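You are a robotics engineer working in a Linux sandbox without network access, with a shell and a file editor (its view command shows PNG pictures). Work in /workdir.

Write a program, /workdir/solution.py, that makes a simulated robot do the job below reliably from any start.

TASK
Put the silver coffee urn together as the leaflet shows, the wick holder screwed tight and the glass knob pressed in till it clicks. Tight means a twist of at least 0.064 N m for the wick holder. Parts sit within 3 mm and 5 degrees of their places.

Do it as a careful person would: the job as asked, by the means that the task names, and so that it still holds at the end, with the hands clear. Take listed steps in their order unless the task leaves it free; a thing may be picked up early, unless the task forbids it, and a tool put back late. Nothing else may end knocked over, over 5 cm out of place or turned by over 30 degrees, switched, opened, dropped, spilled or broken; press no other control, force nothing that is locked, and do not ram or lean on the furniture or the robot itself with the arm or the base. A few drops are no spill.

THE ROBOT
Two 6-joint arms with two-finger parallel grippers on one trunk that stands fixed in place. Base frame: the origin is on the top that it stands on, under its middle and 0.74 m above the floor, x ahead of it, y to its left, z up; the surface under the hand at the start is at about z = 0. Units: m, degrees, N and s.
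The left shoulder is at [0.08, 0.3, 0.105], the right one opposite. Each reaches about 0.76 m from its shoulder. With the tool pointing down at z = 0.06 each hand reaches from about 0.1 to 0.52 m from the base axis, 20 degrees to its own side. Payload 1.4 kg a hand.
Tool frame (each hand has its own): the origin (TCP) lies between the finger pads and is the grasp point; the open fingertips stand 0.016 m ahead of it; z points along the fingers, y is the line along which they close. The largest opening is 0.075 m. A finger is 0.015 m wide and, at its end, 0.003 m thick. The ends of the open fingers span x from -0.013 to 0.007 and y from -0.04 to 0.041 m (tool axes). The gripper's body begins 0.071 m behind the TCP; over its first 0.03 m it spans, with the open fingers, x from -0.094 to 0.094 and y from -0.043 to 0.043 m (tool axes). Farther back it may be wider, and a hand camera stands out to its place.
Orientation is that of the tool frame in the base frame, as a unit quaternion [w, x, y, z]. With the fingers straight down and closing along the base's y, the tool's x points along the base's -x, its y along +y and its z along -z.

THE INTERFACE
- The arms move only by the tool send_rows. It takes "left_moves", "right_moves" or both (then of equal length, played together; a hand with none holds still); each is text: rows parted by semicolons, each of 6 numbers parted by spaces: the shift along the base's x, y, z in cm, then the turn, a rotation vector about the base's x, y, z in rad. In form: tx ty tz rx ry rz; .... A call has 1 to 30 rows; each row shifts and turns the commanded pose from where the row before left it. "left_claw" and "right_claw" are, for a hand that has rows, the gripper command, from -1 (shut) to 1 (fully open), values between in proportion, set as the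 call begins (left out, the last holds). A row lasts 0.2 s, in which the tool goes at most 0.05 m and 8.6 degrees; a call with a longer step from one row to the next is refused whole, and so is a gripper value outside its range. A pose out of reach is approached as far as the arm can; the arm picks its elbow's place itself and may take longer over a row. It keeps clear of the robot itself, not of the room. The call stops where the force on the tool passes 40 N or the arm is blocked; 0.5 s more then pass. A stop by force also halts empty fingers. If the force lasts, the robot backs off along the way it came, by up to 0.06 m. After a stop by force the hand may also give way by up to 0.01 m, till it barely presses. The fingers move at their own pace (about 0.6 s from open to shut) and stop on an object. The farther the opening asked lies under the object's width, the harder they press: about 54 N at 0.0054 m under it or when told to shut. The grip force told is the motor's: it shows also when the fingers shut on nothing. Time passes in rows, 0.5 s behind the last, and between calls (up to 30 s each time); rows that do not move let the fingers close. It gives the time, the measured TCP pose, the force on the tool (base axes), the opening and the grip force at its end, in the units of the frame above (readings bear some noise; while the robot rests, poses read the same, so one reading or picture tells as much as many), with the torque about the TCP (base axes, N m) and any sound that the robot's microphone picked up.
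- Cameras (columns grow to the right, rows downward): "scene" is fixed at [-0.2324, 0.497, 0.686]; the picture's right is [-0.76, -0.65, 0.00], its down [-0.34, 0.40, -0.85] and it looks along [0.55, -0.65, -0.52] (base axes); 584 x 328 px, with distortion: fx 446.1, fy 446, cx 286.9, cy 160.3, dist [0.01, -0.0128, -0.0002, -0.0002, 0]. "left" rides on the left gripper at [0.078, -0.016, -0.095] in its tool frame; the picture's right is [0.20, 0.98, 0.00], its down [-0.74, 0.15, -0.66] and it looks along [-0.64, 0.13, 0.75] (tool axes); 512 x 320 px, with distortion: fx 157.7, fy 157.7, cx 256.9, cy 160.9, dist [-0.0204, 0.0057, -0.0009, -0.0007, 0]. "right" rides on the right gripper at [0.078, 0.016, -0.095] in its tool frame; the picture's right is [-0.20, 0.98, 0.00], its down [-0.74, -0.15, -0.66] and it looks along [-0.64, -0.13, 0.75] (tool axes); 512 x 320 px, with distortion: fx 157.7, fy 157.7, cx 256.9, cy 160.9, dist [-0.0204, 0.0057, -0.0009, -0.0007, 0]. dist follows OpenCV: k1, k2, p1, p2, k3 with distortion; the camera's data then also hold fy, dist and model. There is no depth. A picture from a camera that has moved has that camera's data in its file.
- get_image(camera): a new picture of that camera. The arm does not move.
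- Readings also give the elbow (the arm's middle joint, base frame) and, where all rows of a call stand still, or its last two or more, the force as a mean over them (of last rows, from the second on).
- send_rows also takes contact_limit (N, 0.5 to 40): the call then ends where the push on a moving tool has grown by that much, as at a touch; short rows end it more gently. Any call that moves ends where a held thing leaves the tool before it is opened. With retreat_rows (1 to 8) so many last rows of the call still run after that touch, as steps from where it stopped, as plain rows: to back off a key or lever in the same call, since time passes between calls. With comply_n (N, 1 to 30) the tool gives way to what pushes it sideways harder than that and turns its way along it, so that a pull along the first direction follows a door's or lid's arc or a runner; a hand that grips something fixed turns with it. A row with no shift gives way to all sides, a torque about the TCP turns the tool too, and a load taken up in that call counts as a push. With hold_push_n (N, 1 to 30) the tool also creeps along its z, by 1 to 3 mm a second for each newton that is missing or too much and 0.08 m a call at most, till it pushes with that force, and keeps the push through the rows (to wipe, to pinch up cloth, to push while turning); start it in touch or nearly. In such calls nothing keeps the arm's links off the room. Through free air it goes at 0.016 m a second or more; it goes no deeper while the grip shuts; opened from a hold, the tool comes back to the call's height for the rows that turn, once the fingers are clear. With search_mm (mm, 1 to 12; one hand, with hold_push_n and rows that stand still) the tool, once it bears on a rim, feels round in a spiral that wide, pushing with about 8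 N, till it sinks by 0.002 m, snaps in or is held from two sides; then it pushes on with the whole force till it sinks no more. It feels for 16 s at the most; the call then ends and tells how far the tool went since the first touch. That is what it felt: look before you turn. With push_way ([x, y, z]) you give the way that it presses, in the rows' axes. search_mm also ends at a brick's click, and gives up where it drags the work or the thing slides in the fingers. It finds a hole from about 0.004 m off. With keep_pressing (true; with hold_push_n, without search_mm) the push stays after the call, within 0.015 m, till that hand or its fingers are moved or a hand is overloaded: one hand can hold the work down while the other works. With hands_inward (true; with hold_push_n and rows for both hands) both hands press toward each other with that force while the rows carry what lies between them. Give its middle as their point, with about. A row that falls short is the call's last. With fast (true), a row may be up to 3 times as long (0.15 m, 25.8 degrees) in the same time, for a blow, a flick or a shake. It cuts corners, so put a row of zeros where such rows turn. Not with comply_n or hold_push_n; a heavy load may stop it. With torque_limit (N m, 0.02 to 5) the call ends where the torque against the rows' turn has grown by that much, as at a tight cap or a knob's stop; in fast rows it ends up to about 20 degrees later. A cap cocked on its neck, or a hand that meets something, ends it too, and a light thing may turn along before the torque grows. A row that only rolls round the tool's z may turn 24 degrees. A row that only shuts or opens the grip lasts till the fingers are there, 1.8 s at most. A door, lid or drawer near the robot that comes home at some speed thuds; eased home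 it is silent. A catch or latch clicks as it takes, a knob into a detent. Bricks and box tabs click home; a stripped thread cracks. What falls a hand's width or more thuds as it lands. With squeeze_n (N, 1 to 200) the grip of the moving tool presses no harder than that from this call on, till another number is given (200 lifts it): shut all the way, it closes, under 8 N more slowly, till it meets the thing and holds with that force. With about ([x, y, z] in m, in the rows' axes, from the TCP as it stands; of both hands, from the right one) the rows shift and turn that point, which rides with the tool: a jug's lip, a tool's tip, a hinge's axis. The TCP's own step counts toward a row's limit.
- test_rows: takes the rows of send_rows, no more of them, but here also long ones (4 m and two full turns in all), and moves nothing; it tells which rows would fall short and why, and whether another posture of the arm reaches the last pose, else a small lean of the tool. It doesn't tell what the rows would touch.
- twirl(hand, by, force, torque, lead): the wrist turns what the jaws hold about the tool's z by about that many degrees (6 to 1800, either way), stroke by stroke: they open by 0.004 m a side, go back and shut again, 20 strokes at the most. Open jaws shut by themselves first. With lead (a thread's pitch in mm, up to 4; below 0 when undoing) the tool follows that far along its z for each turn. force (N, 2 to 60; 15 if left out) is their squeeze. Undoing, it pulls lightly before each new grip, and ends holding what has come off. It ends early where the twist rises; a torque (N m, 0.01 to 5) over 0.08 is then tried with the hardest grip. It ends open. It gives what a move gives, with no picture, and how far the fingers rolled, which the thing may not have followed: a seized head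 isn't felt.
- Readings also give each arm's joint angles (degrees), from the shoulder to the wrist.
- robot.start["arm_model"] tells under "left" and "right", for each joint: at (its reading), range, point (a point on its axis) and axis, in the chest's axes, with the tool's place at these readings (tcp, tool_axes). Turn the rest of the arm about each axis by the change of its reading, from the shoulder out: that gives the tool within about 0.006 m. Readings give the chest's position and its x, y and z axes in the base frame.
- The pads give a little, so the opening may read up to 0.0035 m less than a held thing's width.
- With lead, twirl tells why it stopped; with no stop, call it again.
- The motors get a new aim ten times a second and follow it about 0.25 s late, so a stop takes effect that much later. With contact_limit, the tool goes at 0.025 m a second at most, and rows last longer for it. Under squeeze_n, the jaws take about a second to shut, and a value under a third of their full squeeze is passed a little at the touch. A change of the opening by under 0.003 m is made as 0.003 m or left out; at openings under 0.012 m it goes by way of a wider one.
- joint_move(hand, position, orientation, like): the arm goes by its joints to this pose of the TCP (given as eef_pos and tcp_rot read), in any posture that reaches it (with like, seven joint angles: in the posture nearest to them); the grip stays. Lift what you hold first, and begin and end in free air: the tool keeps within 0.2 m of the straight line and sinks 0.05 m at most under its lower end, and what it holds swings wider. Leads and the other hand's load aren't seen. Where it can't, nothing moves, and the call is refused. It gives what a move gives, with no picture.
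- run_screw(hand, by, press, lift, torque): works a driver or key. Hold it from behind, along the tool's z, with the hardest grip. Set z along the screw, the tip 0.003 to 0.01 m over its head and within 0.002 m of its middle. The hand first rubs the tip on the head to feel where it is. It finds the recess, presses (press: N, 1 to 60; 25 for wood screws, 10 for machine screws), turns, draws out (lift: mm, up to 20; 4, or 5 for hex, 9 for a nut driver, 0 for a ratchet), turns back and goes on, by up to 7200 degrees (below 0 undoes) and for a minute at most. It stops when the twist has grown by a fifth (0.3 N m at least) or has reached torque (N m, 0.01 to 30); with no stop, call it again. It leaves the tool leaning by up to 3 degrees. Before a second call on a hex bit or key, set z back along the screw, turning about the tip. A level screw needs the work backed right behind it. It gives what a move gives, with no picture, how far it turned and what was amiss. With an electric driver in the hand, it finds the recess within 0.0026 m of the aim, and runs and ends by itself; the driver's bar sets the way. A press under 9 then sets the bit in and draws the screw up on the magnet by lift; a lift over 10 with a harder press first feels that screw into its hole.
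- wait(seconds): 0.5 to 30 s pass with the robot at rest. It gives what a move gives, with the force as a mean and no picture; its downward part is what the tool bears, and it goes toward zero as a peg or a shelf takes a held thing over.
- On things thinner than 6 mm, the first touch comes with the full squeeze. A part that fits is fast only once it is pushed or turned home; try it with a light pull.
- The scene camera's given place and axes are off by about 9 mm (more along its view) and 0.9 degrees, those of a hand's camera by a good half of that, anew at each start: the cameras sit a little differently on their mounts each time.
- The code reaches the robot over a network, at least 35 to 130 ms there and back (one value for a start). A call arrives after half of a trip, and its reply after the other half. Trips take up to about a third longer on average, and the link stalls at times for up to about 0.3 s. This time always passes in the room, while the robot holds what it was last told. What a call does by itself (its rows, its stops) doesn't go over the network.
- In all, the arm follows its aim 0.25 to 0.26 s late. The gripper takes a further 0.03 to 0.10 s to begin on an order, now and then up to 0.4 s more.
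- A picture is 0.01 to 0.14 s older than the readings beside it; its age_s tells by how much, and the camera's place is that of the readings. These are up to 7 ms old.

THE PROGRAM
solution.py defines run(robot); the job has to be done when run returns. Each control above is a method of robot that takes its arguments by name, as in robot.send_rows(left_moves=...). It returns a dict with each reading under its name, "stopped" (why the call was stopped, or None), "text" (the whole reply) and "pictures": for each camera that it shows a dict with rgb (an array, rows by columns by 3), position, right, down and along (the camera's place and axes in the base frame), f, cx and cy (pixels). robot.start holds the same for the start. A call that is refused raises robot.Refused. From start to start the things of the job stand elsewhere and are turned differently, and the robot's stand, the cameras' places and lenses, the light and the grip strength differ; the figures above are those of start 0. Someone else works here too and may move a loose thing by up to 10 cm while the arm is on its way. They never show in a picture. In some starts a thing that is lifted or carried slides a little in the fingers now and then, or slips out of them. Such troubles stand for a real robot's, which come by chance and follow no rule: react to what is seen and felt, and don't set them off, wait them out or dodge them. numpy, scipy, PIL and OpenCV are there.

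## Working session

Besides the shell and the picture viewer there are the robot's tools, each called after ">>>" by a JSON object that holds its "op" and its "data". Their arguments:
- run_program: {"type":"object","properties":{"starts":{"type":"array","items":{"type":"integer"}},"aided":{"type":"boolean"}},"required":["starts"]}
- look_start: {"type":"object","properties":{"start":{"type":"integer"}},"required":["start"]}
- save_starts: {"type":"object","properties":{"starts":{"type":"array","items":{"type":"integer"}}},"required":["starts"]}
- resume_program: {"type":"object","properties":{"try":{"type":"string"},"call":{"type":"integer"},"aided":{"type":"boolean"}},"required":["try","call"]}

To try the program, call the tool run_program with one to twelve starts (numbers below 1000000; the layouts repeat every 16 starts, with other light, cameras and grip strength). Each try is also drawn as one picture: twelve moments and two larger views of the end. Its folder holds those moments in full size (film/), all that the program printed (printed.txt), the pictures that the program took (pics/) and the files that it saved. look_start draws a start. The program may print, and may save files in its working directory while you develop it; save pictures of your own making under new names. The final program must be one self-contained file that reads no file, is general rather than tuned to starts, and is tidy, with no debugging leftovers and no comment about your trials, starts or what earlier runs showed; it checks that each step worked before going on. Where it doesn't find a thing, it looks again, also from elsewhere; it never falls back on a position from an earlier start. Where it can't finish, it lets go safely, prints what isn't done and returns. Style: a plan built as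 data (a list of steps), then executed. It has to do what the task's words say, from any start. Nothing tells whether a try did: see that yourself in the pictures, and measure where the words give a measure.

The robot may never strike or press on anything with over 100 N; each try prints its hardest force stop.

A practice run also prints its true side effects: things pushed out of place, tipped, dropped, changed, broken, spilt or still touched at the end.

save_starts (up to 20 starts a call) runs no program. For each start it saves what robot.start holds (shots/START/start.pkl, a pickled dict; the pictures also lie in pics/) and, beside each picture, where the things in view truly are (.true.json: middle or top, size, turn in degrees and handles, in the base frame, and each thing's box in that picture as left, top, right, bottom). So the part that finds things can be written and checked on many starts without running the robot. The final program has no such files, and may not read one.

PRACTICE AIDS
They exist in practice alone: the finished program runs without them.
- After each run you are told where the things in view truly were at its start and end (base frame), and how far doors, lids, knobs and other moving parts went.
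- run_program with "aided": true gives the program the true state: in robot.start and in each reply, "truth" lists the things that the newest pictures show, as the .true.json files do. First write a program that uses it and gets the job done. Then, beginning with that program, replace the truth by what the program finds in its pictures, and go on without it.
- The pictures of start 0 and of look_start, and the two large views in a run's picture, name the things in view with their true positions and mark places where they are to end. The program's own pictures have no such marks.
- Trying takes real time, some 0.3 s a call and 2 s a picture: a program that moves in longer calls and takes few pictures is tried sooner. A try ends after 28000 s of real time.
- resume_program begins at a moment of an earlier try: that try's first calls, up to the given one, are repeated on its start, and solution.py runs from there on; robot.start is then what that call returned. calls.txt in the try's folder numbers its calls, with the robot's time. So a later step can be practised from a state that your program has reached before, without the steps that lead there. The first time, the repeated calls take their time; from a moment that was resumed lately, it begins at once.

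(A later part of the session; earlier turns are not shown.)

```bash
cd /workdir && cat dev/head.py dev/fit.py dev/glass.py dev/shapes.py dev/scan.py
```

```text
import copy
import heapq
import re
from collections import namedtuple
from contextlib import suppress
from itertools import groupby, product

import cv2
import numpy as np
from scipy import ndimage, sparse
from scipy.spatial import ConvexHull
from scipy.spatial.distance import cdist
from scipy.spatial.transform import Rotation
from shapes import *  #DEV

# ------------------------------------------------------------- pose fitting
def prepare(view):
    """Adds the gripper's mask and the colour gradients, in units of what counts as a clear edge."""
    view.hidden = gripper_mask(view)
    smooth = cv2.GaussianBlur(view.rgb.astype(np.float32), (0, 0), 0.6)
    dx, dy = cv2.Scharr(smooth, -1, 1, 0) / 32, cv2.Scharr(smooth, -1, 0, 1) / 32
    tensor = np.dstack([(dx * dx).sum(2), (dx * dy).sum(2), (dy * dy).sum(2)])
    grain = np.percentile(tensor[..., 0] + tensor[..., 2], 30)
    view.tensor = tensor / np.float32(9 * grain + 25)
    return view


def edge_strength(view, pixels, normals):
    """How strongly the colour changes across, rather than along, a line through the pixels."""
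    xx, xy, yy = np.moveaxis(cv2.remap(view.tensor, pixels.astype(np.float32), None, cv2.INTER_CUBIC), -1, 0)
    nx, ny = normals[..., 0], normals[..., 1]
    across = xx * nx * nx + 2 * xy * nx * ny + yy * ny * ny
    return np.sqrt(np.maximum(across - 3 * (xx + yy - across), 0))


def outline(shape, pose, view, eye, screens=()):
    """Edge points of a shape that a camera at eye can see; screens are other solids in the base frame."""
    local = apply(inverse(pose), eye[:3, 3])
    points, tangents, weight = shape.edges(local, 2.5 * np.linalg.norm(local - shape.middle) / view.focal[0])
    ahead = apply(inverse(eye) @ pose, points)
    keep = view.sees(view.pixels(ahead), 3) & (ahead[:, 2] > 0.02)
    for other, place in screens:
        to_other = inverse(place) @ view.pose
        sight, centre = unit(ahead.mean(0)) if keep.any() else UP, apply(inverse(to_other), other.middle)
        if keep.any() and np.linalg.norm(np.cross(sight, centre)) < 2 * (other.radius + other.height + shape.radius):
            keep[keep] = ~other.blocks(apply(to_other, ahead[keep]), to_other[:3, 3])
    return points[keep], tangents[keep], weight[keep]


def in_sight(shape, pose, view, eye, screens):
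    """Whether the most of a shape's outline is clear of other solids."""
    return len(outline(shape, pose, view, eye, screens)[0]) > 0.6 * len(outline(shape, pose, view, eye)[0]) + 4


def drawn(view, to_camera, points, tangents):
    """Pixels of edge points, and the edge's normals in the picture."""
    ahead = apply(to_camera, points)
    pixels = view.pixels(ahead)
    run = view.pixels(ahead + 1e-5 * tangents @ to_camera[:3, :3].T) - pixels
    return pixels, run[:, ::-1] * (1, -1) / (np.linalg.norm(run, axis=1, keepdims=True) + 1e-12)


def match_edges(view, to_camera, points, tangents, reach):
    """For each model point: the edge's normal in the picture, the way (px) to the best edge near it, and its merit."""
    pixels, normals = drawn(view, to_camera, points, tangents)
    steps = np.arange(-np.ceil(5 * reach) - 1, np.ceil(5 * reach) + 2) / 2
    probes = pixels[:, None] + steps[:, None] * normals[:, None]
    strength = edge_strength(view, probes, normals[:, None]) * view.sees(probes, 0)
    left, mid, right = strength[:, :-2], strength[:, 1:-1], strength[:, 2:]
    way = steps[1:-1] + 0.25 * (left - right) / np.minimum(left - 2 * mid + right, -1e-6)
    merit = np.where((mid > left) & (mid >= right), mid**2 / (1 + mid**2) * np.exp(-0.5 * np.minimum((way / reach)**2, 50)), 0)
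    rows, best = np.arange(len(points)), merit.argmax(1)
    return normals, np.clip(way[rows, best], steps[0], steps[-1]), merit[rows, best]


class Fit:
    """A shape's pose, drawn to the edges in some views and held back by a prior."""

    def __init__(self, shape, pose, views, spread, screens=(), held=False, reaches=(2.5, 1.8, 1.2, 0.9, 0.7, 0.7)):
        eyes = [view.arm.mount if held else view.pose for view in views]
        firmness = np.diag(spread**-2.0)
        self.pose, drift = pose, np.zeros(6)
        for k, reach in enumerate(reaches):
            if k % 3 == 0:
                outlines = [outline(shape, self.pose, view, eye, screens) for view, eye in zip(views, eyes)]
            centre = apply(self.pose, shape.middle)
            self.info, pull = firmness.copy(), -firmness @ drift
            self.merits, self.sizes = np.zeros(len(views)), np.zeros(len(views))
            for i, (view, eye, (points, tangents, weight)) in enumerate(zip(views, eyes, outlines)):
                if len(points) < 6:
                    continue
                normals, way, merit = match_edges(view, inverse(eye) @ self.pose, points, tangents, reach)
                placed = apply(self.pose, points)
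                ahead = apply(inverse(eye), placed)
                slope = np.column_stack([normals, -np.sum(normals * ahead[:, :2], 1) / ahead[:, 2]]) * view.focal[0] / ahead[:, 2:]
                slope = slope @ eye[:3, :3].T
                slope = np.hstack([slope, np.cross(placed - centre, slope)])
                trust = weight * merit / (reach + 0.3)**2
                self.info += slope.T @ (slope * trust[:, None])
                pull += slope.T @ (trust * way)
                self.merits[i], self.sizes[i] = weight @ merit, weight.sum()
            step = np.linalg.solve(self.info, pull)
            drift += step
            self.pose = frame(from_rotvec(step[3:]), centre + step[:3]) @ frame(None, -centre) @ self.pose
        self.score = self.merits.sum() / (self.sizes.sum() + 10)


def fit_turn(shape, pose, views, angles):
    """The pose turned about its axis, by one of the angles, so that its tubes lie on edges."""
    def score(angle):
        found, seen = 0.0, 10.0
        for view in views:
            to_camera = inverse(view.pose) @ pose @ frame(rot("z", angle))
            points, tangents = shape.tube_edges(inverse(to_camera)[:3, 3])
            if len(points):
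                pixels, normals = drawn(view, to_camera, points, tangents)
                strength, shown = edge_strength(view, pixels[None], normals[None])[0], view.sees(pixels)
                found, seen = found + shown @ (strength**2 / (1 + strength**2)), seen + shown.sum()
        return found / seen
    best = max(angles, key=score)
    return pose @ frame(rot("z", max(best + np.arange(-2, 2.1, 0.5), key=score)))
from scan import *  #DEV

# ----------------------------------------------------------- the glass knob
SPOKES = np.array([rot("z", angle)[:2, 0] for angle in range(0, 360, 5)])
RADII = np.arange(0.004, 0.022, 0.00025)
KNOB = SHAPES["knob"]
KNOB_RESTS = [rot("z", bearing) @ rot("y", tilt) for tilt in KNOB.resting_tilts() for bearing in range(0, 360, 10 if tilt % 180 else 360)]
KNOB_SKIN = np.vstack([np.insert(np.vstack([along_line(KNOB.corner[1:-1], 0.0007)[0], KNOB.corner]), 1, 0, axis=1) @ rot("z", angle)
                       for angle in range(0, 360, 4)]) - KNOB.middle


class Silhouette:
    """A view of the knob, unrolled about its middle: how well its outline would lie at each spoke and radius."""

    def __init__(self, view, eye, middle):
        sight = middle - eye[:3, 3]
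        aside = unit(np.cross(sight, eye[:3, 1]))
        self.axes, self.distance = np.array([aside, np.cross(unit(sight), aside), unit(sight)]), np.linalg.norm(sight)
        pixels = view.pixels(apply(inverse(eye), middle + RADII[:, None] * (SPOKES @ self.axes[:2])[:, None])).astype(np.float32)
        rgb = cv2.remap(view.rgb.astype(np.float32), pixels, None, cv2.INTER_LINEAR)
        rgb = ndimage.gaussian_filter(rgb, (0.5, 1, 0), mode=("wrap", "nearest", "nearest"))
        hue = rgb / (rgb.sum(2, keepdims=True) + 30)
        glass, ground = np.median(hue[:, :16], (0, 1)), np.median(hue[:, 52:60], 1)[:, None]
        inside = np.clip(np.linalg.norm(hue - ground, axis=2) / np.maximum(np.linalg.norm(glass - ground, axis=2), 0.03) / 0.7, 0, 1)
        self.shown = view.sees(pixels, 0)[:, :56].all(1)
        weight = np.clip(((glass - ground) @ (-1, 0, 1) - 0.04) / 0.06, 0, 1) * self.shown[:, None]
        merit = np.cumsum((2 * inside - 1) * weight, 1) / 10
        self.merit = np.maximum(merit - merit.max(1, keepdims=True) + weight, 0) / (self.shown.sum() + 3)

    def profile(self, axes):
        """The radius, along each spoke, of the outline of a knob with these axes."""
        x, y, depth = self.axes @ axes @ KNOB_SKIN.T
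        radii = np.zeros(len(SPOKES))
        spoke = np.rint(np.arctan2(y, x) / (2 * np.pi) * len(SPOKES)).astype(int) % len(SPOKES)
        np.maximum.at(radii, spoke, np.hypot(x, y) / (1 + depth / self.distance))
        return radii

    def match(self, axes, reach):
        """The best score of an outline that may shift and shrink a little, and that shift."""
        steps = np.linspace(-reach, reach, 7 if reach < 0.002 else 15)
        changes = np.array(list(product(steps, steps, (-0.0008, -0.0004, 0))))
        index = np.rint(np.interp(self.profile(axes) + changes[:, :2] @ SPOKES.T + changes[:, 2:], RADII, np.arange(len(RADII)))).astype(int)
        scores = self.merit[np.arange(len(SPOKES)), index].sum(1) - 0.015 * np.sum(changes[:, :2]**2, 1) / reach**2
        return max(scores.max(), 0), changes[scores.argmax(), :2] @ self.axes[:2]


class GlassFit:
    """The knob's place, drawn to its blue silhouette in some views and held back by a prior. Glass has no edges to go by."""

    def __init__(self, pose, views, spread, held=False):
        start = middle = apply(pose, KNOB.middle)
        for reach in (0.005, 0.004, 0.0024, 0.0012):
            self.silhouettes = [Silhouette(view, view.arm.mount if held else view.pose, middle) for view in views]
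            info, pull = np.diag(spread[:3]**-2.0), (start - middle) / spread[:3]**2
            self.merits, self.sizes = np.zeros(len(views)), np.zeros(len(views))
            for k, silhouette in enumerate(self.silhouettes):
                score, shift = silhouette.match(pose[:3, :3], reach)
                self.merits[k], self.sizes[k] = score * silhouette.shown.sum(), silhouette.shown.sum()
                trust = (score / (0.003 * silhouette.distance))**2
                info, pull = info + trust * silhouette.axes[:2].T @ silhouette.axes[:2], pull + trust * shift
            middle = middle + np.linalg.solve(info, pull)
        self.pose, self.score = frame(None, middle - start) @ pose, (self.merits.sum() / (self.sizes.sum() + 1))**2


def fit_shape(shape, pose, views, spread, screens, held=False):
    return GlassFit(pose, views, spread, held) if shape.glass else Fit(shape, pose, views, spread, screens, held)


def knob_rest(fit):
    """The way of resting that suits the knob's silhouettes best, and its lead over the best of another tilt."""
    scores = np.array([np.mean([silhouette.match(rest, 0.0012)[0] for silhouette in fit.silhouettes]) for rest in KNOB_RESTS])
    best = KNOB_RESTS[scores.argmax()]
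    rival = max(score for score, rest in zip(scores, KNOB_RESTS) if abs(rest[2, 2] - best[2, 2]) > 0.01)
    return frame(best, apply(fit.pose, KNOB.middle)) @ frame(None, -KNOB.middle), scores.max() - rival
from grip import *  #DEV

# -------------------------------------------------------------- part shapes
# Half sections (radius, height, and how well the corner shows as a line), in mm, anticlockwise.
SECTIONS = {
    "plinth": [[(0, 0, 0), (60.6, 0, 0), (61.3, 5.1, 1), (59.2, 8, 0), (43.3, 8, 0), (43.3, 11.8, 1), (41.4, 14, 1), (25.1, 14, 1),
                (23.1, 11.8, 1), (23, 8, 0), (0, 8, 0)]],
    "burner": [[(0, 0, 0), (22.4, 0, 0), (22.3, 16.6, 0.5), (20.2, 18.7, 0), (5, 20.7, 0), (4.7, 30, 0.5), (0, 30, 0)]],
    "wick holder": [[(0, 0, 0), (13, 0, 0), (13.1, 10, 1), (4.5, 13, 0), (4.5, 16, 0), (3.8, 16, 0), (3.8, 20.7, 0), (0, 21, 0)]],
    "stand": [[(44.2, 0, 0), (49.4, 0, 0), (49, 5.3, 1), (43.8, 5.5, 1)],
              [(30.3, 49, 0), (35.4, 49.3, 0), (36, 62, 1), (32, 62, 0.5), (30.5, 59.5, 1)]],
    "pot": [[(0, 0, 0), (29.8, 0, 0), (30, 5, 0), (35.7, 5, 0), (41.4, 22, 0), (42, 77, 0), (43.5, 78.3, 0), (42.9, 80, 0),
             (42.9, 86.7, 1), (39.7, 86.6, 1), (39.8, 18, 0), (30, 12, 0), (18.8, 3, 1), (0, 3, 0)]],
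    "stem": [[(0, 0, 0), (17.3, 0.7, 0), (18, 3, 1), (2.6, 11, 0), (2.6, 37.5, 0), (8.4, 37.8, 0), (9, 40, 1), (2.6, 40, 0),
              (2.6, 87, 0), (1.1, 90, 0), (0, 90, 0)]],
    "basket": [[(3, 0, 0), (29.7, 0, 0), (30, 32, 1), (28.1, 32, 1), (28, 2, 0), (6.4, 2, 0), (6.5, 32, 1), (3.1, 32, 1)]],
    "spreader": [[(3, 0, 0), (30.8, 0, 0), (31.1, 3, 1), (6.5, 3, 0), (6.5, 13, 1), (3, 13, 1)]],
    "lid": [[(0, 0, 0), (38.7, 0, 0), (39, 4, 0), (43, 4.2, 0), (43.5, 6.8, 1), (13.2, 22.2, 0), (13.4, 32.8, 1), (9.9, 32.8, 1),
             (9.5, 24, 0), (0, 24, 0)]],
    "knob": [[(0, 0, 0), (8.2, 0, 0), (8.2, 7, 0), (13.3, 7, 0), (13.3, 20, 0), (8.2, 27, 0), (0, 27, 0)]],
}
# Legs, handles and tap: thickness (radius), bearings about the axis, and middle line (radius, height).
TUBES = {
    "stand": [(2.8, (45, 135, 225, 315), [(38, 52), (40.5, 46), (44.5, 38), (44, 28), (43, 18), (45, 11), (46.5, 5)])],
    "pot": [(3.3, (90, 270), [(44.5, 71), (51, 76), (55, 79), (63, 76), (66, 68), (65, 57.5), (61, 50), (54, 42), (45, 36)]),
            (3.0, (0,), [(44, 23.5), (62, 23), (70, 20), (73, 14)]),
            (2.2, (0,), [(56.5, 28), (56.5, 42.5)])],
}
FOLD = {"stand": 90, "pot": 360}


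def along_line(corners, spacing):
    """Evenly spaced points on a polyline, and its direction there."""
    run = np.r_[0, np.cumsum(np.linalg.norm(np.diff(corners, axis=0), axis=1))]
    marks = np.linspace(0, run[-1], int(run[-1] / spacing) + 2)
    points = np.column_stack([np.interp(marks, run, column) for column in np.transpose(corners)])
    way = np.gradient(points, axis=0)
    return points, way / np.linalg.norm(way, axis=1, keepdims=True)


class Shape:
    """A solid of revolution about z, with the tubes that stand out from it."""

    def __init__(self, name):
        loops = [np.array(loop, float) * (0.001, 0.001, 1) for loop in SECTIONS[name]]
        self.corner, self.marked = np.vstack(loops)[:, :2], np.vstack(loops)[:, 2]
        self.side = np.vstack([np.roll(loop, -1, 0) - loop for loop in loops])[:, :2]
        self.length = np.linalg.norm(self.side, axis=1)
        self.normal = self.side[:, ::-1] * (1, -1) / self.length[:, None]
        before = np.concatenate([np.roll(block, 1) for block in np.split(np.arange(len(self.side)), np.cumsum([len(l) for l in loops])[:-1])])
        self.normal_before = self.normal[before]
        self.convex = np.sum(self.normal_before * self.side, 1) < 0
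        self.real = self.corner[:, 0] + np.abs(self.side[:, 0]) > 0
        self.radius, self.height = self.corner.max(0)
        self.middle, self.glass = np.array([0, 0, self.height / 2]), name == "knob"

        tubes = [np.zeros((0, 7))]
        for thickness, bearings, line in TUBES.get(name, ()):
            for bearing in bearings:
                points, way = along_line(np.insert(np.array(line) / 1000, 1, 0, axis=1) @ rot("z", -bearing), 0.003)
                tubes.append(np.column_stack([points, way, np.full(len(points), thickness / 1000)]))
        self.tube, self.tube_way, self.tube_radius = np.split(np.vstack(tubes), (3, 6), axis=1)

        solid = np.zeros((800, 400), np.uint8)
        cv2.fillPoly(solid, [np.int32(16 * (loop[:, :2] / 0.0005 + (0, 300))) for loop in loops], 1, shift=4)
        self.field = 0.0005 * (ndimage.distance_transform_edt(1 - solid) - ndimage.distance_transform_edt(solid))
        flat = np.vstack([along_line(loop[:, :2], 0.012)[0] for loop in loops] + [self.corner[self.convex]])
        self.skin = np.vstack([[r * rot("z", angle)[0] + z * UP for angle in np.linspace(0, 360, int(r / 0.002) + 1, endpoint=False)]
                               for r, z in flat] + [self.tube[::2]])
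        self.skin_radius = np.r_[np.zeros(len(self.skin) - len(self.tube[::2])), self.tube_radius[::2, 0]]

    def distance(self, points):
        """From points in the shape's frame to its surface; below zero inside."""
        cell = np.array([points[:, 2] / 0.0005 + 300, np.hypot(points[:, 0], points[:, 1]) / 0.0005])
        gap = ndimage.map_coordinates(self.field, cell, order=1, mode="nearest")
        near = np.flatnonzero(gap < 0.06)
        if len(self.tube) and len(near):
            gap[near] = np.minimum(gap[near], np.min(cdist(points[near], self.tube[::2]) - self.tube_radius[::2, 0], 1))
        return gap

    def resting_tilts(self):
        """The tilts at which the solid can lie on a flat top."""
        hull = ConvexHull(np.vstack([self.corner, self.corner * (-1, 1)]))
        lengths = np.linalg.norm(np.diff(hull.points[hull.simplices], axis=1)[:, 0], axis=1)
        return sorted({round(np.degrees(np.arccos(-face[1]))) for face in hull.equations[lengths > 0.0075]})

    def laid(self, axes, spot):
        """The pose, with these axes, in which the solid has its middle over a spot and just touches it."""
        middle = axes @ self.middle
        return frame(axes, spot - (middle[0], middle[1], np.min(self.skin @ axes[2] - self.skin_radius)))

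    def blocks(self, points, eye):
        """Which of the lines from points to an eye (both in the shape's frame) pass through the solid."""
        ray = (eye - points)[:, None, :]
        corner, side, (nr, nz) = self.corner[self.real], self.side[self.real], self.normal[self.real].T
        p = points[:, None, :]
        level, climb = nr * corner[:, 0] + nz * (corner[:, 1] - p[..., 2]), nz * ray[..., 2]
        a = nr**2 * np.sum(ray[..., :2]**2, -1) - climb**2
        b = nr**2 * np.sum(ray[..., :2] * p[..., :2], -1) + level * climb
        c = nr**2 * np.sum(p[..., :2]**2, -1) - level**2
        root = np.sqrt(np.maximum(b * b - a * c, 0))
        t = (-b + np.stack([root, -root])) / np.where(np.abs(a) < 1e-14, 1e-14, a)
        hit = p + t[..., None] * ray
        dr, dz = np.hypot(hit[..., 0], hit[..., 1]) - corner[:, 0], hit[..., 2] - corner[:, 1]
        along = (dr * side[:, 0] + dz * side[:, 1]) / np.sum(side**2, 1)
        return np.any((t > 0) & (t < 1) & (along >= 0) & (along <= 1) & (np.abs(dr * nr + dz * nz) < 1e-5), (0, 2))

    def edges(self, eye, spacing):
        """Points, tangents and weights of the outline and of the marked corners that an eye sees."""
        range_, bearing = np.hypot(eye[0], eye[1]), np.arctan2(eye[1], eye[0])
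        rings = np.flatnonzero((self.corner[:, 0] > 0.002) & (self.convex | (self.marked > 0)))
        counts = np.maximum(2 * np.pi * self.corner[rings, 0] / spacing, 8).astype(int)
        ring = np.repeat(rings, counts)
        turn = np.concatenate([(np.arange(n) + 0.5) * 2 * np.pi / n for n in counts])
        sight = np.column_stack([range_ * np.cos(turn), np.full(len(turn), eye[2])]) - self.corner[ring]
        front, front_before = np.sum(sight * self.normal[ring], 1) > 0, np.sum(sight * self.normal_before[ring], 1) > 0
        weight = np.where(front != front_before, 1.0 * self.convex[ring], self.marked[ring] * front)
        lift = self.normal[ring] + self.normal_before[ring]

        nr, nz = self.normal.T
        grazing = (nr * self.corner[:, 0] - nz * (eye[2] - self.corner[:, 1])) / np.where(np.abs(nr * range_) < 1e-9, 1e-9, nr * range_)
        walls = np.flatnonzero((np.abs(grazing) < 0.97) & (nr > 0.01) & self.real)
        counts = np.rint(self.length[walls] / spacing).astype(int)
        wall = np.tile(np.repeat(walls, counts), 2)
        share = np.tile(np.concatenate([np.zeros(0)] + [(np.arange(n) + 0.5) / n for n in counts]), 2)
        wall_turn = np.arccos(grazing[wall]) * np.repeat([1, -1], len(wall) // 2)

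        turn = bearing + np.r_[turn, wall_turn]
        out = np.column_stack([np.cos(turn), np.sin(turn)])

        def spun(flat):
            return np.column_stack([out * flat[:, :1], flat[:, 1]])
        points = spun(np.vstack([self.corner[ring], self.corner[wall] + share[:, None] * self.side[wall]]))
        tangents = spun(np.vstack([0 * lift, self.side[wall] / self.length[wall, None]]))
        tangents[:len(ring), :2] = out[:len(ring), ::-1] * (-1, 1)
        weight = np.r_[weight, np.ones(len(wall))]
        keep = np.flatnonzero(weight > 0)
        keep = keep[~self.blocks((points + 0.0003 * spun(np.vstack([lift, self.normal[wall]])))[keep], eye)]
        return points[keep], tangents[keep], weight[keep]

    def tube_edges(self, eye):
        """Points and tangents of the tubes' outlines."""
        aside = np.cross(self.tube_way, eye - self.tube)
        aside *= self.tube_radius / np.linalg.norm(aside, axis=1, keepdims=True)
        points, tangents = np.vstack([self.tube + aside, self.tube - aside]), np.vstack([self.tube_way] * 2)
        keep = ~self.blocks(points, eye)
        return points[keep], tangents[keep]


SHAPES = {name: Shape(name) for name in SECTIONS}
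MASS = {"burner": 0.06, "wick holder": 0.01, "stand": 0.13, "pot": 0.32, "stem": 0.03, "basket": 0.05, "spreader": 0.02, "lid": 0.085, "knob": 0.02}
from fit import *  #DEV

# ------------------------------------------------------------ finding parts
BOARD = 0.008
DIRECTIONS, BRASS, COOL = 8, 8, 9
TINTS = {"burner": (BRASS, 0.012, 0.012), "wick holder": (BRASS, 0.006, 0.009), "knob": (COOL, 0.014, 0.007)}
TILE, GRID = 0.075, 0.0025


def clue_maps(view):
    """Undistorted maps of the lines in each direction, of brass and of cool colour."""
    if not hasattr(view, "clues"):
        grid = np.dstack(np.meshgrid(np.arange(view.size[0]), np.arange(view.size[1])))
        pixels = view.pixels(np.dstack([(grid - view.middle) / view.focal, np.ones(grid.shape[:2])])).astype(np.float32)
        usable = np.float32(view.sees(pixels))
        maps = []
        for angle in np.arange(DIRECTIONS) * np.pi / DIRECTIONS:
            strength = edge_strength(view, pixels, np.float32([np.cos(angle), np.sin(angle)]))
            line = usable * strength**2 / (1 + strength**2)
            maps.append(cv2.GaussianBlur(line, (0, 0), 0.8) - 0.9 * cv2.GaussianBlur(line, (0, 0), 4))
        red, green, blue = np.moveaxis(cv2.remap(cv2.GaussianBlur(view.rgb.astype(np.float32), (0, 0), 1), pixels, None, cv2.INTER_LINEAR), -1, 0)
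        total = red + green + blue + 30
        maps += [np.clip(((green - blue) / total - 0.1) / 0.06, 0, 1), np.clip(((blue - red) / total + 0.1) / 0.07, 0, 1)]
        view.clues, view.usable = np.float16(np.array(maps) * usable), usable
    return view.clues, view.usable


def gather(view, points, layers, shifts):
    """The clues under the points, and whether they are in sight, for each shift of them all."""
    clues, usable = clue_maps(view)
    lens = np.array([[view.focal[0], 0, view.middle[0] + 0.5], [0, view.focal[1], view.middle[1] + 0.5], [0, 0, 1]]) @ view.pose[:3, :3].T
    u, v, w = np.float32(lens @ (points - view.pose[:3, 3]).T)[:, None, :] + np.float32(lens @ shifts.T)[:, :, None]
    w = 1 / np.maximum(w, 0.01)
    index = np.clip(v * w, 0, view.size[1] - 1).astype(np.int32) * view.size[0] + np.clip(u * w, 0, view.size[0] - 1).astype(np.int32)
    return clues.take(index + layers * usable.size).astype(np.float32), usable.take(index)


def tint_score(name, pose, views, shifts=np.zeros((1, 3))):
    """How far the part's colour is found inside it, and not around it."""
    if name not in TINTS:
        return np.ones(len(shifts))
    layer, height, radius = TINTS[name]
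    circle = np.array([rot("z", angle)[0] for angle in range(0, 360, 45)])
    inside = apply(pose, radius * circle + height * UP)
    around = apply(pose, height * UP) + (SHAPES[name].radius + 0.009) * circle
    found, seen = np.sum([gather(view, np.vstack([inside, around]), layer, shifts) for view in views], 0).reshape(2, -1, 2, 8).sum(3)
    return np.maximum((found / (seen + 2)) @ (1, -1), 0)


def best_views(views, point, count, limit=0.5):
    """The views that see a point from nearest by and most from above."""
    def cost(view):
        sight = view.pose[:3, 3] - point
        halo = view.project(point + 0.025 * np.vstack([np.eye(3)[:2], -np.eye(3)[:2], 0 * UP]))
        return np.linalg.norm(sight) * (1.4 - 0.4 * unit(sight)[2]) / max(view.sees(halo).mean(), 0.01)**0.7
    return [view for price, _, view in sorted((cost(v), k, v) for k, v in enumerate(views))[:count] if price < limit]


def scan(name, rest, tiles):
    """Likely poses of a part, best first: the pose rest, shifted over tiles given as (middle, views)."""
    shape, found = SHAPES[name], []
    steps = np.arange(-TILE / 2, TILE / 2, GRID)
    shifts = np.array([[x, y, 0] for x in steps for y in steps])
    for middle, views in tiles:
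        pose = frame(None, (*middle, 0)) @ rest
        tint = tint_score(name, pose, views, shifts)
        if tint.max() < 0.25:
            continue
        total, count = np.zeros(len(shifts)), np.full(len(shifts), 40.0)
        for view in views:
            points, tangents, _ = shape.edges(apply(inverse(pose), view.pose[:3, 3]), shape.radius / 8)
            every = max(1, len(points) // 50)
            points, tangents = apply(pose, points[::every]), tangents[::every] @ pose[:3, :3].T
            run = view.project(points + 1e-4 * tangents) - view.project(points)
            layers = np.rint(np.arctan2(-run[:, 0], run[:, 1]) / np.pi * DIRECTIONS).astype(np.int32) % DIRECTIONS
            clues, seen = gather(view, points, layers, shifts)
            total, count = total + clues.sum(1), count + seen.sum(1)
        score = (total / count + 0.1 * (name in TINTS)) * tint
        found.append((score.max(), frame(None, shifts[score.argmax()]) @ pose))
    return sorted(found, key=lambda item: -item[0])


def tiles_over(views, low, high):
    middles = [(x, y) for x in np.arange(low[0] + TILE / 2, high[0] + TILE / 2, TILE) for y in np.arange(low[1] + TILE / 2, high[1] + TILE / 2, TILE)]
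    tiles = [(middle, best_views(views, np.r_[middle, 0.02], 4)) for middle in middles]
    return [tile for tile in tiles if tile[1]]
```

```bash
cd /workdir && cat dev/hand.py dev/scene.py
```

```text
from glass import *  #DEV

# --------------------------------------------------------------------- arms
WIDEST = 0.075
STIFFNESS = np.array([1.4, 1.4, 1.4, 0.175, 0.175, 0.175])
ROW_GRAIN = np.repeat([0.0001, np.radians(0.01)], 3)
# A fading tremor (degrees) that frees the joints from their friction while it hardly moves the tool.
TREMOR = np.outer(np.r_[np.linspace(0.8, 0.2, 10), 0] * (-1.0)**np.arange(11), (0.6, 1, -1, 1, -1, 1))


class Trouble(Exception):
    """A step did not go as planned."""


class NoWay(Trouble):
    """An arm can't get to a place."""


class Link:
    """The robot's calls, its last reading and the sounds that it has heard."""

    def __init__(self, robot):
        self.robot, self.reading, self.sounds = robot, robot.start, ""
        self.hands = {name: Hand(self, name) for name in SIDE}

    def send(self, **order):
        try:
            self.reading = self.listen(self.robot.send_rows(**order))
        except self.robot.Refused as refusal:
            raise Trouble(f"a move is refused: {refusal}") from refusal
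        for hand in self.hands.values():
            hand.update()
        return self.reading

    def picture(self, camera):
        return self.listen(self.robot.get_image(camera=camera))["pictures"][camera]

    @property
    def clicked(self):
        return "snap" in self.sounds or "click" in self.sounds

    def listen(self, reply):
        self.sounds += f" {reply.get('heard', '')}"
        return reply


class Hand:
    """One arm: where it truly is, what it holds, and the moves that it can make."""

    def __init__(self, link, name):
        self.link, self.name, self.model = link, name, ArmModel(name, link.reading)
        self.motors = motor_angles(link.reading, name)
        self.aim, self.command = self.motors.copy(), forward(name, self.motors)
        self.flank, self.trim = np.zeros(6), np.zeros(6)
        self.held, self.hold, self.grip = None, None, None

    def update(self):
        motors = motor_angles(self.link.reading, self.name)
        moved = motors - self.motors
        self.motors, self.flank = motors, np.clip(self.flank + np.where(np.abs(moved) > 0.08, moved / 0.14, 0), -1, 1)

    @property
    def load(self):
        return (MASS[self.held], apply(self.hold, SHAPES[self.held].middle)) if self.held else NO_LOAD

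    @property
    def joints(self):
        return self.motors + self.model.bend(gravity_torques(self.name, self.motors, self.load), self.flank)

    @property
    def tool(self):
        return self.pose_at(self.joints)

    @property
    def width(self):
        return self.link.reading[self.name + "_grip_width"]

    @property
    def lag(self):
        """How far the tool is from its command."""
        return pose_gap(forward(self.name, self.motors), forward(self.name, self.aim))

    @property
    def twist(self):
        return self.link.reading[self.name + "_ft_torque"][2]

    @property
    def holds(self):
        """Whether the opening is that of the grip."""
        span = self.grip.span / 1000
        return max(span - 0.0045, span / 2) < self.width < span + 0.004

    def pose_at(self, joints):
        return self.model.foot @ forward(self.name, joints)

    def room(self, joints):
        """Degrees left to the nearest joint stop."""
        motors = joints - self.model.params[OFFSET]
        return np.min([motors - JOINT_RANGE[:, 0], JOINT_RANGE[:, 1] - motors])

    def solve(self, tool, room=1.0):
        joints = solve_joints(self.name, inverse(self.model.foot) @ tool)
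        return joints if joints is not None and self.room(joints) >= room else None

    def reach(self, tool):
        joints = self.solve(tool, 0)
        if joints is None:
            raise Trouble(f"a pose is out of the {self.name} arm's reach")
        return joints

    def bearing(self, point):
        x, y, _ = np.asarray(point) - arm_base(self.name)
        return np.degrees(np.arctan2(y, x))

    def distance(self, pose):
        return np.linalg.norm((pose[:3, 3] - arm_base(self.name))[:2])

    def polar(self, inward, radius, height, turn, pitch, roll=0.0):
        """A tool pose about the arm's base, mirrored for the two sides."""
        sign = -SIDE[self.name]
        place = arm_base(self.name) * (1, 1, 0) + rot("z", sign * inward) @ (radius, 0, height)
        return frame(tool_axes(sign * (inward + turn), pitch) @ rot("z", sign * roll), place)

    def arc(self, start, end, step=0.025):
        """Joint angles from start to end, in steps of one row."""
        poses = [forward(self.name, q) for q in np.linspace(start, end, 5)]
        gaps = np.array([pose_gap(a, b) for a, b in zip(poses, poses[1:])])
        rows = 4 * max(np.linalg.norm(gaps[:, :3], axis=1).max() / step, np.linalg.norm(gaps[:, 3:], axis=1).max() / (4 * step))
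        return list(np.linspace(start, end, int(rows) + 2)[1:])

    def line(self, start, end, step=0.008):
        """Joint angles that take the tool straight from pose to pose, or None."""
        gap = pose_gap(end, start)
        shares = np.linspace(0, 1, int(max(np.linalg.norm(gap[:3]) / step, np.linalg.norm(gap[3:]) / 0.08)) + 2)[1:]
        path = [self.solve(frame(from_rotvec(s * gap[3:]) @ start[:3, :3], start[:3, 3] + s * gap[:3]), 0) for s in shares]
        return None if any(q is None for q in path) else path

    def aim_for(self, joints):
        """The command under which the arm comes to rest at these true joint angles."""
        torques = gravity_torques(self.name, joints, self.load)
        droop = (torques - gravity_torques(self.name, joints, NO_LOAD)) / STIFFNESS
        return joints - self.model.bend(torques, 0) - droop + self.trim

    def rows(self, aims):
        """The rows that lead through these motor angles, and the commanded pose that they end in."""
        command, rows = self.command, []
        for aim in aims:
            step = np.rint(pose_gap(forward(self.name, aim), command) / ROW_GRAIN) * ROW_GRAIN
            command = frame(from_rotvec(step[3:]) @ command[:3, :3], command[:3, 3] + step[:3])
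            rows.append(" ".join(f"{value:.7f}" for value in step * np.repeat([100, 1], 3)))
        return {self.name + "_moves": ";".join(rows)}, command

    def allows(self, start, end):
        """Whether the robot would let the arm go from start to end, so near to its own body."""
        aims = np.vstack([np.linspace(self.aim, self.aim_for(start), 11)[1:], np.linspace(self.aim_for(start), self.aim_for(end), 11)[1:]])
        verdict = self.link.robot.test_rows(**self.rows(aims)[0])["text"]
        return all(int(row) <= 10 for row in re.findall(r"\d+", verdict.split("(")[0]))

    def send(self, aims, width=None, **options):
        """Commands motor angles row by row."""
        rows, command = self.rows(aims)
        if width is not None:
            options[self.name + "_claw"] = 2 * min(width, WIDEST) / WIDEST - 1
        reply = self.link.send(**rows, **options)
        self.aim, self.command = np.array(aims[-1]), command
        note_call(self, rows | options)  #LOG
        if reply["stopped"] or "out of reach" in reply["text"]:
            self.aim, self.command = self.motors.copy(), forward(self.name, self.motors)
            raise Trouble(f"the {self.name} arm has stopped: {reply['stopped']}") if reply["stopped"] else NoWay(f"the {self.name} arm falls short")

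    def follow(self, path, **options):
        if path is None:
            raise Trouble("a pose is out of the arm's reach")
        aims = [self.aim_for(joints) for joints in path]
        aims = self.arc(self.aim, aims[0], 0.033)[:-1] + aims
        for first in range(0, len(aims), 30):
            self.send(aims[first:first + 30], **options)

    def steer(self, goal, **options):
        self.follow(self.line(self.tool, goal), **options)

    def glide(self, goal):
        """A short, slow move that ends with the joints free of friction; returns what is left to the goal."""
        aim = self.aim_for(self.reach(goal))
        way = self.arc(self.aim, aim, 0.005)[-19:]
        with suppress(NoWay):
            self.send(way[:-1] + list(aim + TREMOR))
            self.flank = np.zeros(6)
        return pose_gap(goal, self.tool)[:3]

    def settle(self, goal, tolerance=0.0005, tries=6):
        """Trims the command until the tool stands at the goal."""
        for attempt in range(tries):
            gap = self.glide(goal)
            if np.linalg.norm(gap * (1, 1, 0.5)) < tolerance or np.linalg.norm(gap) > 0.012:
                break
            self.trim += (0.5 if attempt else 0.9) * (self.reach(goal) - self.joints)
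        return gap

    def leaning(self, joints, push):
        """By how much the motors have to be commanded on for the tool to push straight down (N)."""
        return np.degrees(jacobian(self.name, joints, forward(self.name, joints)[:3, 3])[2]) * -push / STIFFNESS

    def ease(self):
        """Takes the command back to where the tool is."""
        self.send(self.arc(self.aim, self.motors, 0.01))

    def jaws(self, width, **options):
        self.send([self.aim], width, **options)

    def look(self):
        return prepare(View(self.link.picture(self.name), self.model, self.motors, self.flank, self.load, self.width))
from hand import *  #DEV

# ---------------------------------------------------------------- the table
LOOSE = np.array([0.01, 0.01, 0.01, 0.2, 0.2, 0.2])
KNOWN = np.array([0.001, 0.001, 0.0007, 0.012, 0.012, 0.012])
WORK_AREA = np.array([(0.08, -0.75), (0.5, 0.55)])
BY_SIZE = ("pot", "stand", "lid", "basket", "spreader", "burner", "stem", "wick holder", "knob")
CONVINCING, PLAIN = 0.3, 0.42
CLUTTER = 0.06
# Balls (middle and radius, mm) on the left hand that the robot keeps away from its own body.
GUARDED = np.array([(-35, -18, -61, 61), (-33, 49, -72, 41), (71, -19, -127, 30), (-48, 0, -152, 28), (11, 34, 20, 21)]) / 1000


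def first(pair):
    return pair[0]


def middle_of(name, pose):
    return apply(pose, SHAPES[name].middle)


def variants(name, pose):
    """The pose, and the same tipped a little about the part's middle."""
    middle = middle_of(name, pose)
    tips = [rot("z", bearing) @ rot("y", 14) @ rot("z", -bearing) for bearing in range(0, 360, 60) if not SHAPES[name].glass]
    return [pose] + [frame(tip, middle) @ frame(None, -middle) @ pose for tip in tips]


def fallen_axes(name):
    """The ways in which a part may lie, or lean on something."""
    shape = SHAPES[name]
    size = np.hypot(shape.radius, shape.height / 2)
    return [rot("z", bearing) @ rot("y", tilt) for tilt in {0, 16, 32, 48, *shape.resting_tilts()}
            for bearing in np.linspace(0, 360, int(800 * size * np.sin(np.radians(tilt))) + 1, endpoint=False)]


def hand_body(hand, width):
    """Points on the hand, in the tool's frame, and the radius of the ball round each."""
    levels = np.array([16, 11, 6, 0, -7, -15, -24, -36, -50, -70]) / 1000
    points = [PALM, list(product((-0.094, -0.06, -0.025, 0.012), np.linspace(-0.045, 0.045, 5), [-0.071])),
              list(product(np.linspace(-0.081, -0.008, 6), np.linspace(-1, 1, 9) * (width / 2 + 0.025), [-0.047]))]
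    for side in (-1, 1):
        corners = finger_corners(width, side)[::-1].reshape(len(FINGER_SECTIONS), 12)
        rings = np.column_stack([np.interp(levels, corners[:, 2], column) for column in corners.T]).reshape(-1, 4, 3)
        points += [rings.reshape(-1, 3), (rings[:, :2] + rings[:, 2:]).reshape(-1, 3) / 2]
    points, camera = np.vstack(points), hand.model.mount[:3, 3]
    balls = [(*camera, 0.02), (0.05, camera[1], -0.108, 0.01), (0.025, camera[1], -0.118, 0.012), (-0.044, 0, -0.125, 0.045), (-0.044, 0, -0.17, 0.045)]
    return np.vstack([points, np.array(balls)[:, :3]]), np.r_[np.zeros(len(points)), np.array(balls)[:, 3]]


def arm_body(hand, joints):
    """The middles of balls, of 0.05 m radius, that cover the arm from shoulder to wrist."""
    shoulder, elbow, pitch = links(hand.name, joints)[:3]
    return apply(hand.model.foot, np.vstack([apply(shoulder, np.linspace(0.06, UPPER_ARM, 5)[:, None] * UP),
                                             apply(elbow, np.linspace(FOREARM * UP, FOREARM, 6)),
                                             apply(pitch, [(0, 0, -0.04), (0, 0, -0.08), (0.05, 0, -0.08)])]))


def distance_to_bar(points, start, end):
    way = end - start
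    share = np.clip((points - start) @ way / (way @ way), 0, 1)
    return np.linalg.norm(points - start - share[:, None] * way, axis=1)


def elbow_room(hand, joints):
    """Roughly how far the hand is from where the robot would stop it, to keep it off its upper arm, its post and its beam."""
    shoulder, elbow, *_, tool = links(hand.name, joints - hand.model.params[OFFSET])
    balls = apply(tool, GUARDED[:, :3] * (1, SIDE[hand.name], 1))
    bars = [(shoulder[:3, 3], elbow[:3, 3], 0.037), (0 * UP, 0.6 * UP, 0.002), (np.array([0, -0.3, 0.014]), np.array([0, 0.3, 0.014]), 0.026)]
    return min(np.min(distance_to_bar(balls, start, end) - GUARDED[:, 3]) - radius for start, end, radius in bars)


def leaflet_faces(landmarks):
    """The planes that bound the leaflet: its printed face, its two ends and its top."""
    points = landmarks[(landmarks[:, 2] > 0.11) & (np.abs(landmarks[:, :2]).max(1) < 0.8)]
    if len(points) < 100:
        return np.array([[0, 0, 0, 1.0]])
    middle, normal, near = np.median(points, 0), np.array([-1.0, 0, 0]), points
    for limit in (0.1, 0.04, 0.02, 0.01):
        near = points[np.abs((points - middle) @ normal) < limit]
        middle = near.mean(0)
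        normal = np.linalg.eigh(np.cov(near.T))[1][:, 0]
    along = unit(np.cross(normal, UP))
    ways = [(-np.sign(normal @ middle) * normal, 50, 0.005), (along, 99, 0.04), (-along, 99, 0.04), (UP, 99, 0.03)]
    return np.array([np.r_[way, -np.percentile(near @ way, rank) - margin] for way, rank, margin in ways])


class Scene:
    """Where the parts and the obstacles are believed to be."""

    def __init__(self, landmarks=np.zeros((0, 3))):
        self.poses, self.table, self.leaflet = {}, 0.0, leaflet_faces(landmarks)
        self.refuted = {name: [] for name in SHAPES}
        self.open_ground = ConvexHull([arm_base(hand)[:2] + (x, 0) for hand in SIDE for x in (0, 0.1)])

    def put(self, name, pose):
        """Notes a part's pose, and that the ground from the arms to there is free of clutter."""
        self.poses[name] = pose
        rim = middle_of(name, pose)[:2] + SHAPES[name].radius * SPOKES[::9]
        self.open_ground = ConvexHull(np.vstack([self.open_ground.points[self.open_ground.vertices], rim]))

    def without(self, name):
        rest = copy.copy(self)
        rest.poses = {other: pose for other, pose in self.poses.items() if other != name}
        return rest

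    def screens(self, name):
        return [(SHAPES[other], pose) for other, pose in self.poses.items() if other != name]

    def clearance(self, name, pose):
        """How far a part in that pose would be from the others; below zero where another fills the place."""
        skin, least = apply(pose, SHAPES[name].skin), 0.06
        for shape, other in self.screens(name):
            apart = np.linalg.norm((middle_of(name, pose) - apply(other, shape.middle))[:2])
            if apart < 0.6 * (shape.radius + SHAPES[name].radius):
                return -0.06
            if apart < 0.2:
                least = min(least, shape.distance(apply(inverse(other), skin)).min())
        return least

    def within_reach(self, point):
        return np.max(self.leaflet @ np.r_[point, 1]) > 0.01 and min(np.linalg.norm(point - arm_base(hand)) for hand in SIDE) < 0.58

    def refit(self, name, pose, views, spread):
        return fit_shape(SHAPES[name], pose, views, spread, self.screens(name))

    def fit(self, name, guesses, views):
        """The best fit from several guesses at a part's pose."""
        fits = [self.refit(name, guess, views, LOOSE) for guess in guesses]
        best = max(fits, key=lambda fit: fit.score - 0.02 * (fit is not fits[0]))
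        return self.refit(name, best.pose, views, LOOSE)

    def search(self, name, views, tiles, levels, fallen=False):
        """The best fit of a part anywhere on the tiles, or None."""
        axes = fallen_axes(name) if fallen and not SHAPES[name].glass else [np.eye(3)]
        found = [item for level, turned in product(levels, axes) for item in scan(name, SHAPES[name].laid(turned, level * UP), tiles)]
        trials = []
        for _, pose in sorted(found, key=first, reverse=True):
            middle = middle_of(name, pose)
            nearest = best_views(views, middle, 5)
            refuted = any(np.linalg.norm((middle - place)[:2]) < 0.015 for place in self.refuted[name])
            if nearest and not refuted and self.within_reach(middle) and self.clearance(name, pose) > -0.005:
                fit = self.fit(name, [pose], nearest)
                belief = min(1.0, 2 * tint_score(name, fit.pose, nearest)[0])
                trials.append((belief * fit.score, belief, [fit.pose] + variants(name, pose)[1:], nearest))
            if len(trials) == (15 if fallen else 5):
                break
        if not trials:
            return None
        _, belief, guesses, nearest = max(trials, key=first)
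        fit = self.fit(name, guesses, nearest)
        fit.score *= belief
        note("search", name, fallen, [round(trial[0], 2) for trial in trials], round(belief, 2), round(fit.score, 2), fit.pose[:3, 3] * 1000, round(slant(fit.pose), 1))  #LOG
        if name in FOLD:
            fit.pose = fit_turn(SHAPES[name], fit.pose, best_views(views, middle_of(name, fit.pose), 10), range(0, FOLD[name], 3))
        return fit if fit.score > CONVINCING else None

    def search_round(self, name, views, point, reach, fallen=True):
        """The best fit of a part near a point: upright if that fits plainly, else lying any way."""
        tiles = tiles_over(views, np.maximum(point[:2] - reach, WORK_AREA[0] - 0.05), np.minimum(point[:2] + reach, WORK_AREA[1] + 0.05))
        levels = [self.table, self.table + BOARD]
        fits = [self.search(name, views, tiles, levels)]
        if fallen and not (fits[0] and fits[0].score > 0.5):
            fits.append(self.search(name, views, tiles, levels, True))
        return max(filter(None, fits), key=lambda fit: fit.score, default=None)

    def floor(self, points):
        """The height under each point: a board's, a little less round a part that lies lower, and more where there may be clutter."""
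        edges = self.open_ground.equations
        outside = np.max(points[:, :2] @ edges[:, :2].T + edges[:, 2], 1)
        heights = self.table + BOARD + CLUTTER * np.clip((outside - 0.05) / 0.04, 0, 1)
        for name, pose in self.poses.items():
            if name != "plinth":
                near = np.sum((points[:, :2] - middle_of(name, pose)[:2])**2, 1) < (SHAPES[name].radius + 0.03)**2
                heights[near] = np.minimum(heights[near], max(pose[2, 3] + np.min(SHAPES[name].skin @ pose[2, :3]), self.table - 0.002))
        return heights

    def gaps(self, hand, path, width, carried=None, ignore=()):
        """The least distance, along a path, from the arm and what it carries to each obstacle."""
        body, radius = hand_body(hand, width)
        if carried:
            name, hold = carried
            body, radius = np.vstack([body, apply(hold, SHAPES[name].skin)]), np.r_[radius, SHAPES[name].skin_radius]
        clouds = [apply(hand.pose_at(joints), body) for joints in path]
        base = arm_base(hand.name)
        own = min(np.min(distance_to_bar(cloud, base, links(hand.name, joints)[1][:3, 3]) - radius) for cloud, joints in zip(clouds, path))
        points, radius = np.vstack(clouds), np.tile(radius, len(path))
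        low = points[:, 2] - radius < self.table + CLUTTER + 0.07
        gaps = [own - 0.04, min(elbow_room(hand, joints) for joints in path), np.min(distance_to_bar(points, base, base * (1, 1, 0)) - radius) - 0.055,
                np.min(np.hypot(points[:, 0], points[:, 1]) - radius) - 0.055,
                np.min(points[low, 2] - radius[low] - self.floor(points[low]), initial=0.06)]
        points = np.vstack([points] + [arm_body(hand, joints) for joints in path])
        radius = np.r_[radius, np.full(len(points) - len(radius), 0.05)]
        gaps.append(np.min(np.max(points @ self.leaflet[:, :3].T + self.leaflet[:, 3], 1) - radius))
        for name, pose in self.poses.items():
            near = np.sum((points - middle_of(name, pose))**2, 1) < (radius + SHAPES[name].radius + SHAPES[name].height / 2 + 0.06)**2
            if name in ignore or not near.any():
                gaps.append(0.06)
            else:
                gaps.append(np.min(SHAPES[name].distance(apply(inverse(pose), points[near])) - radius[near]))
        return np.minimum(gaps, 0.06)
```

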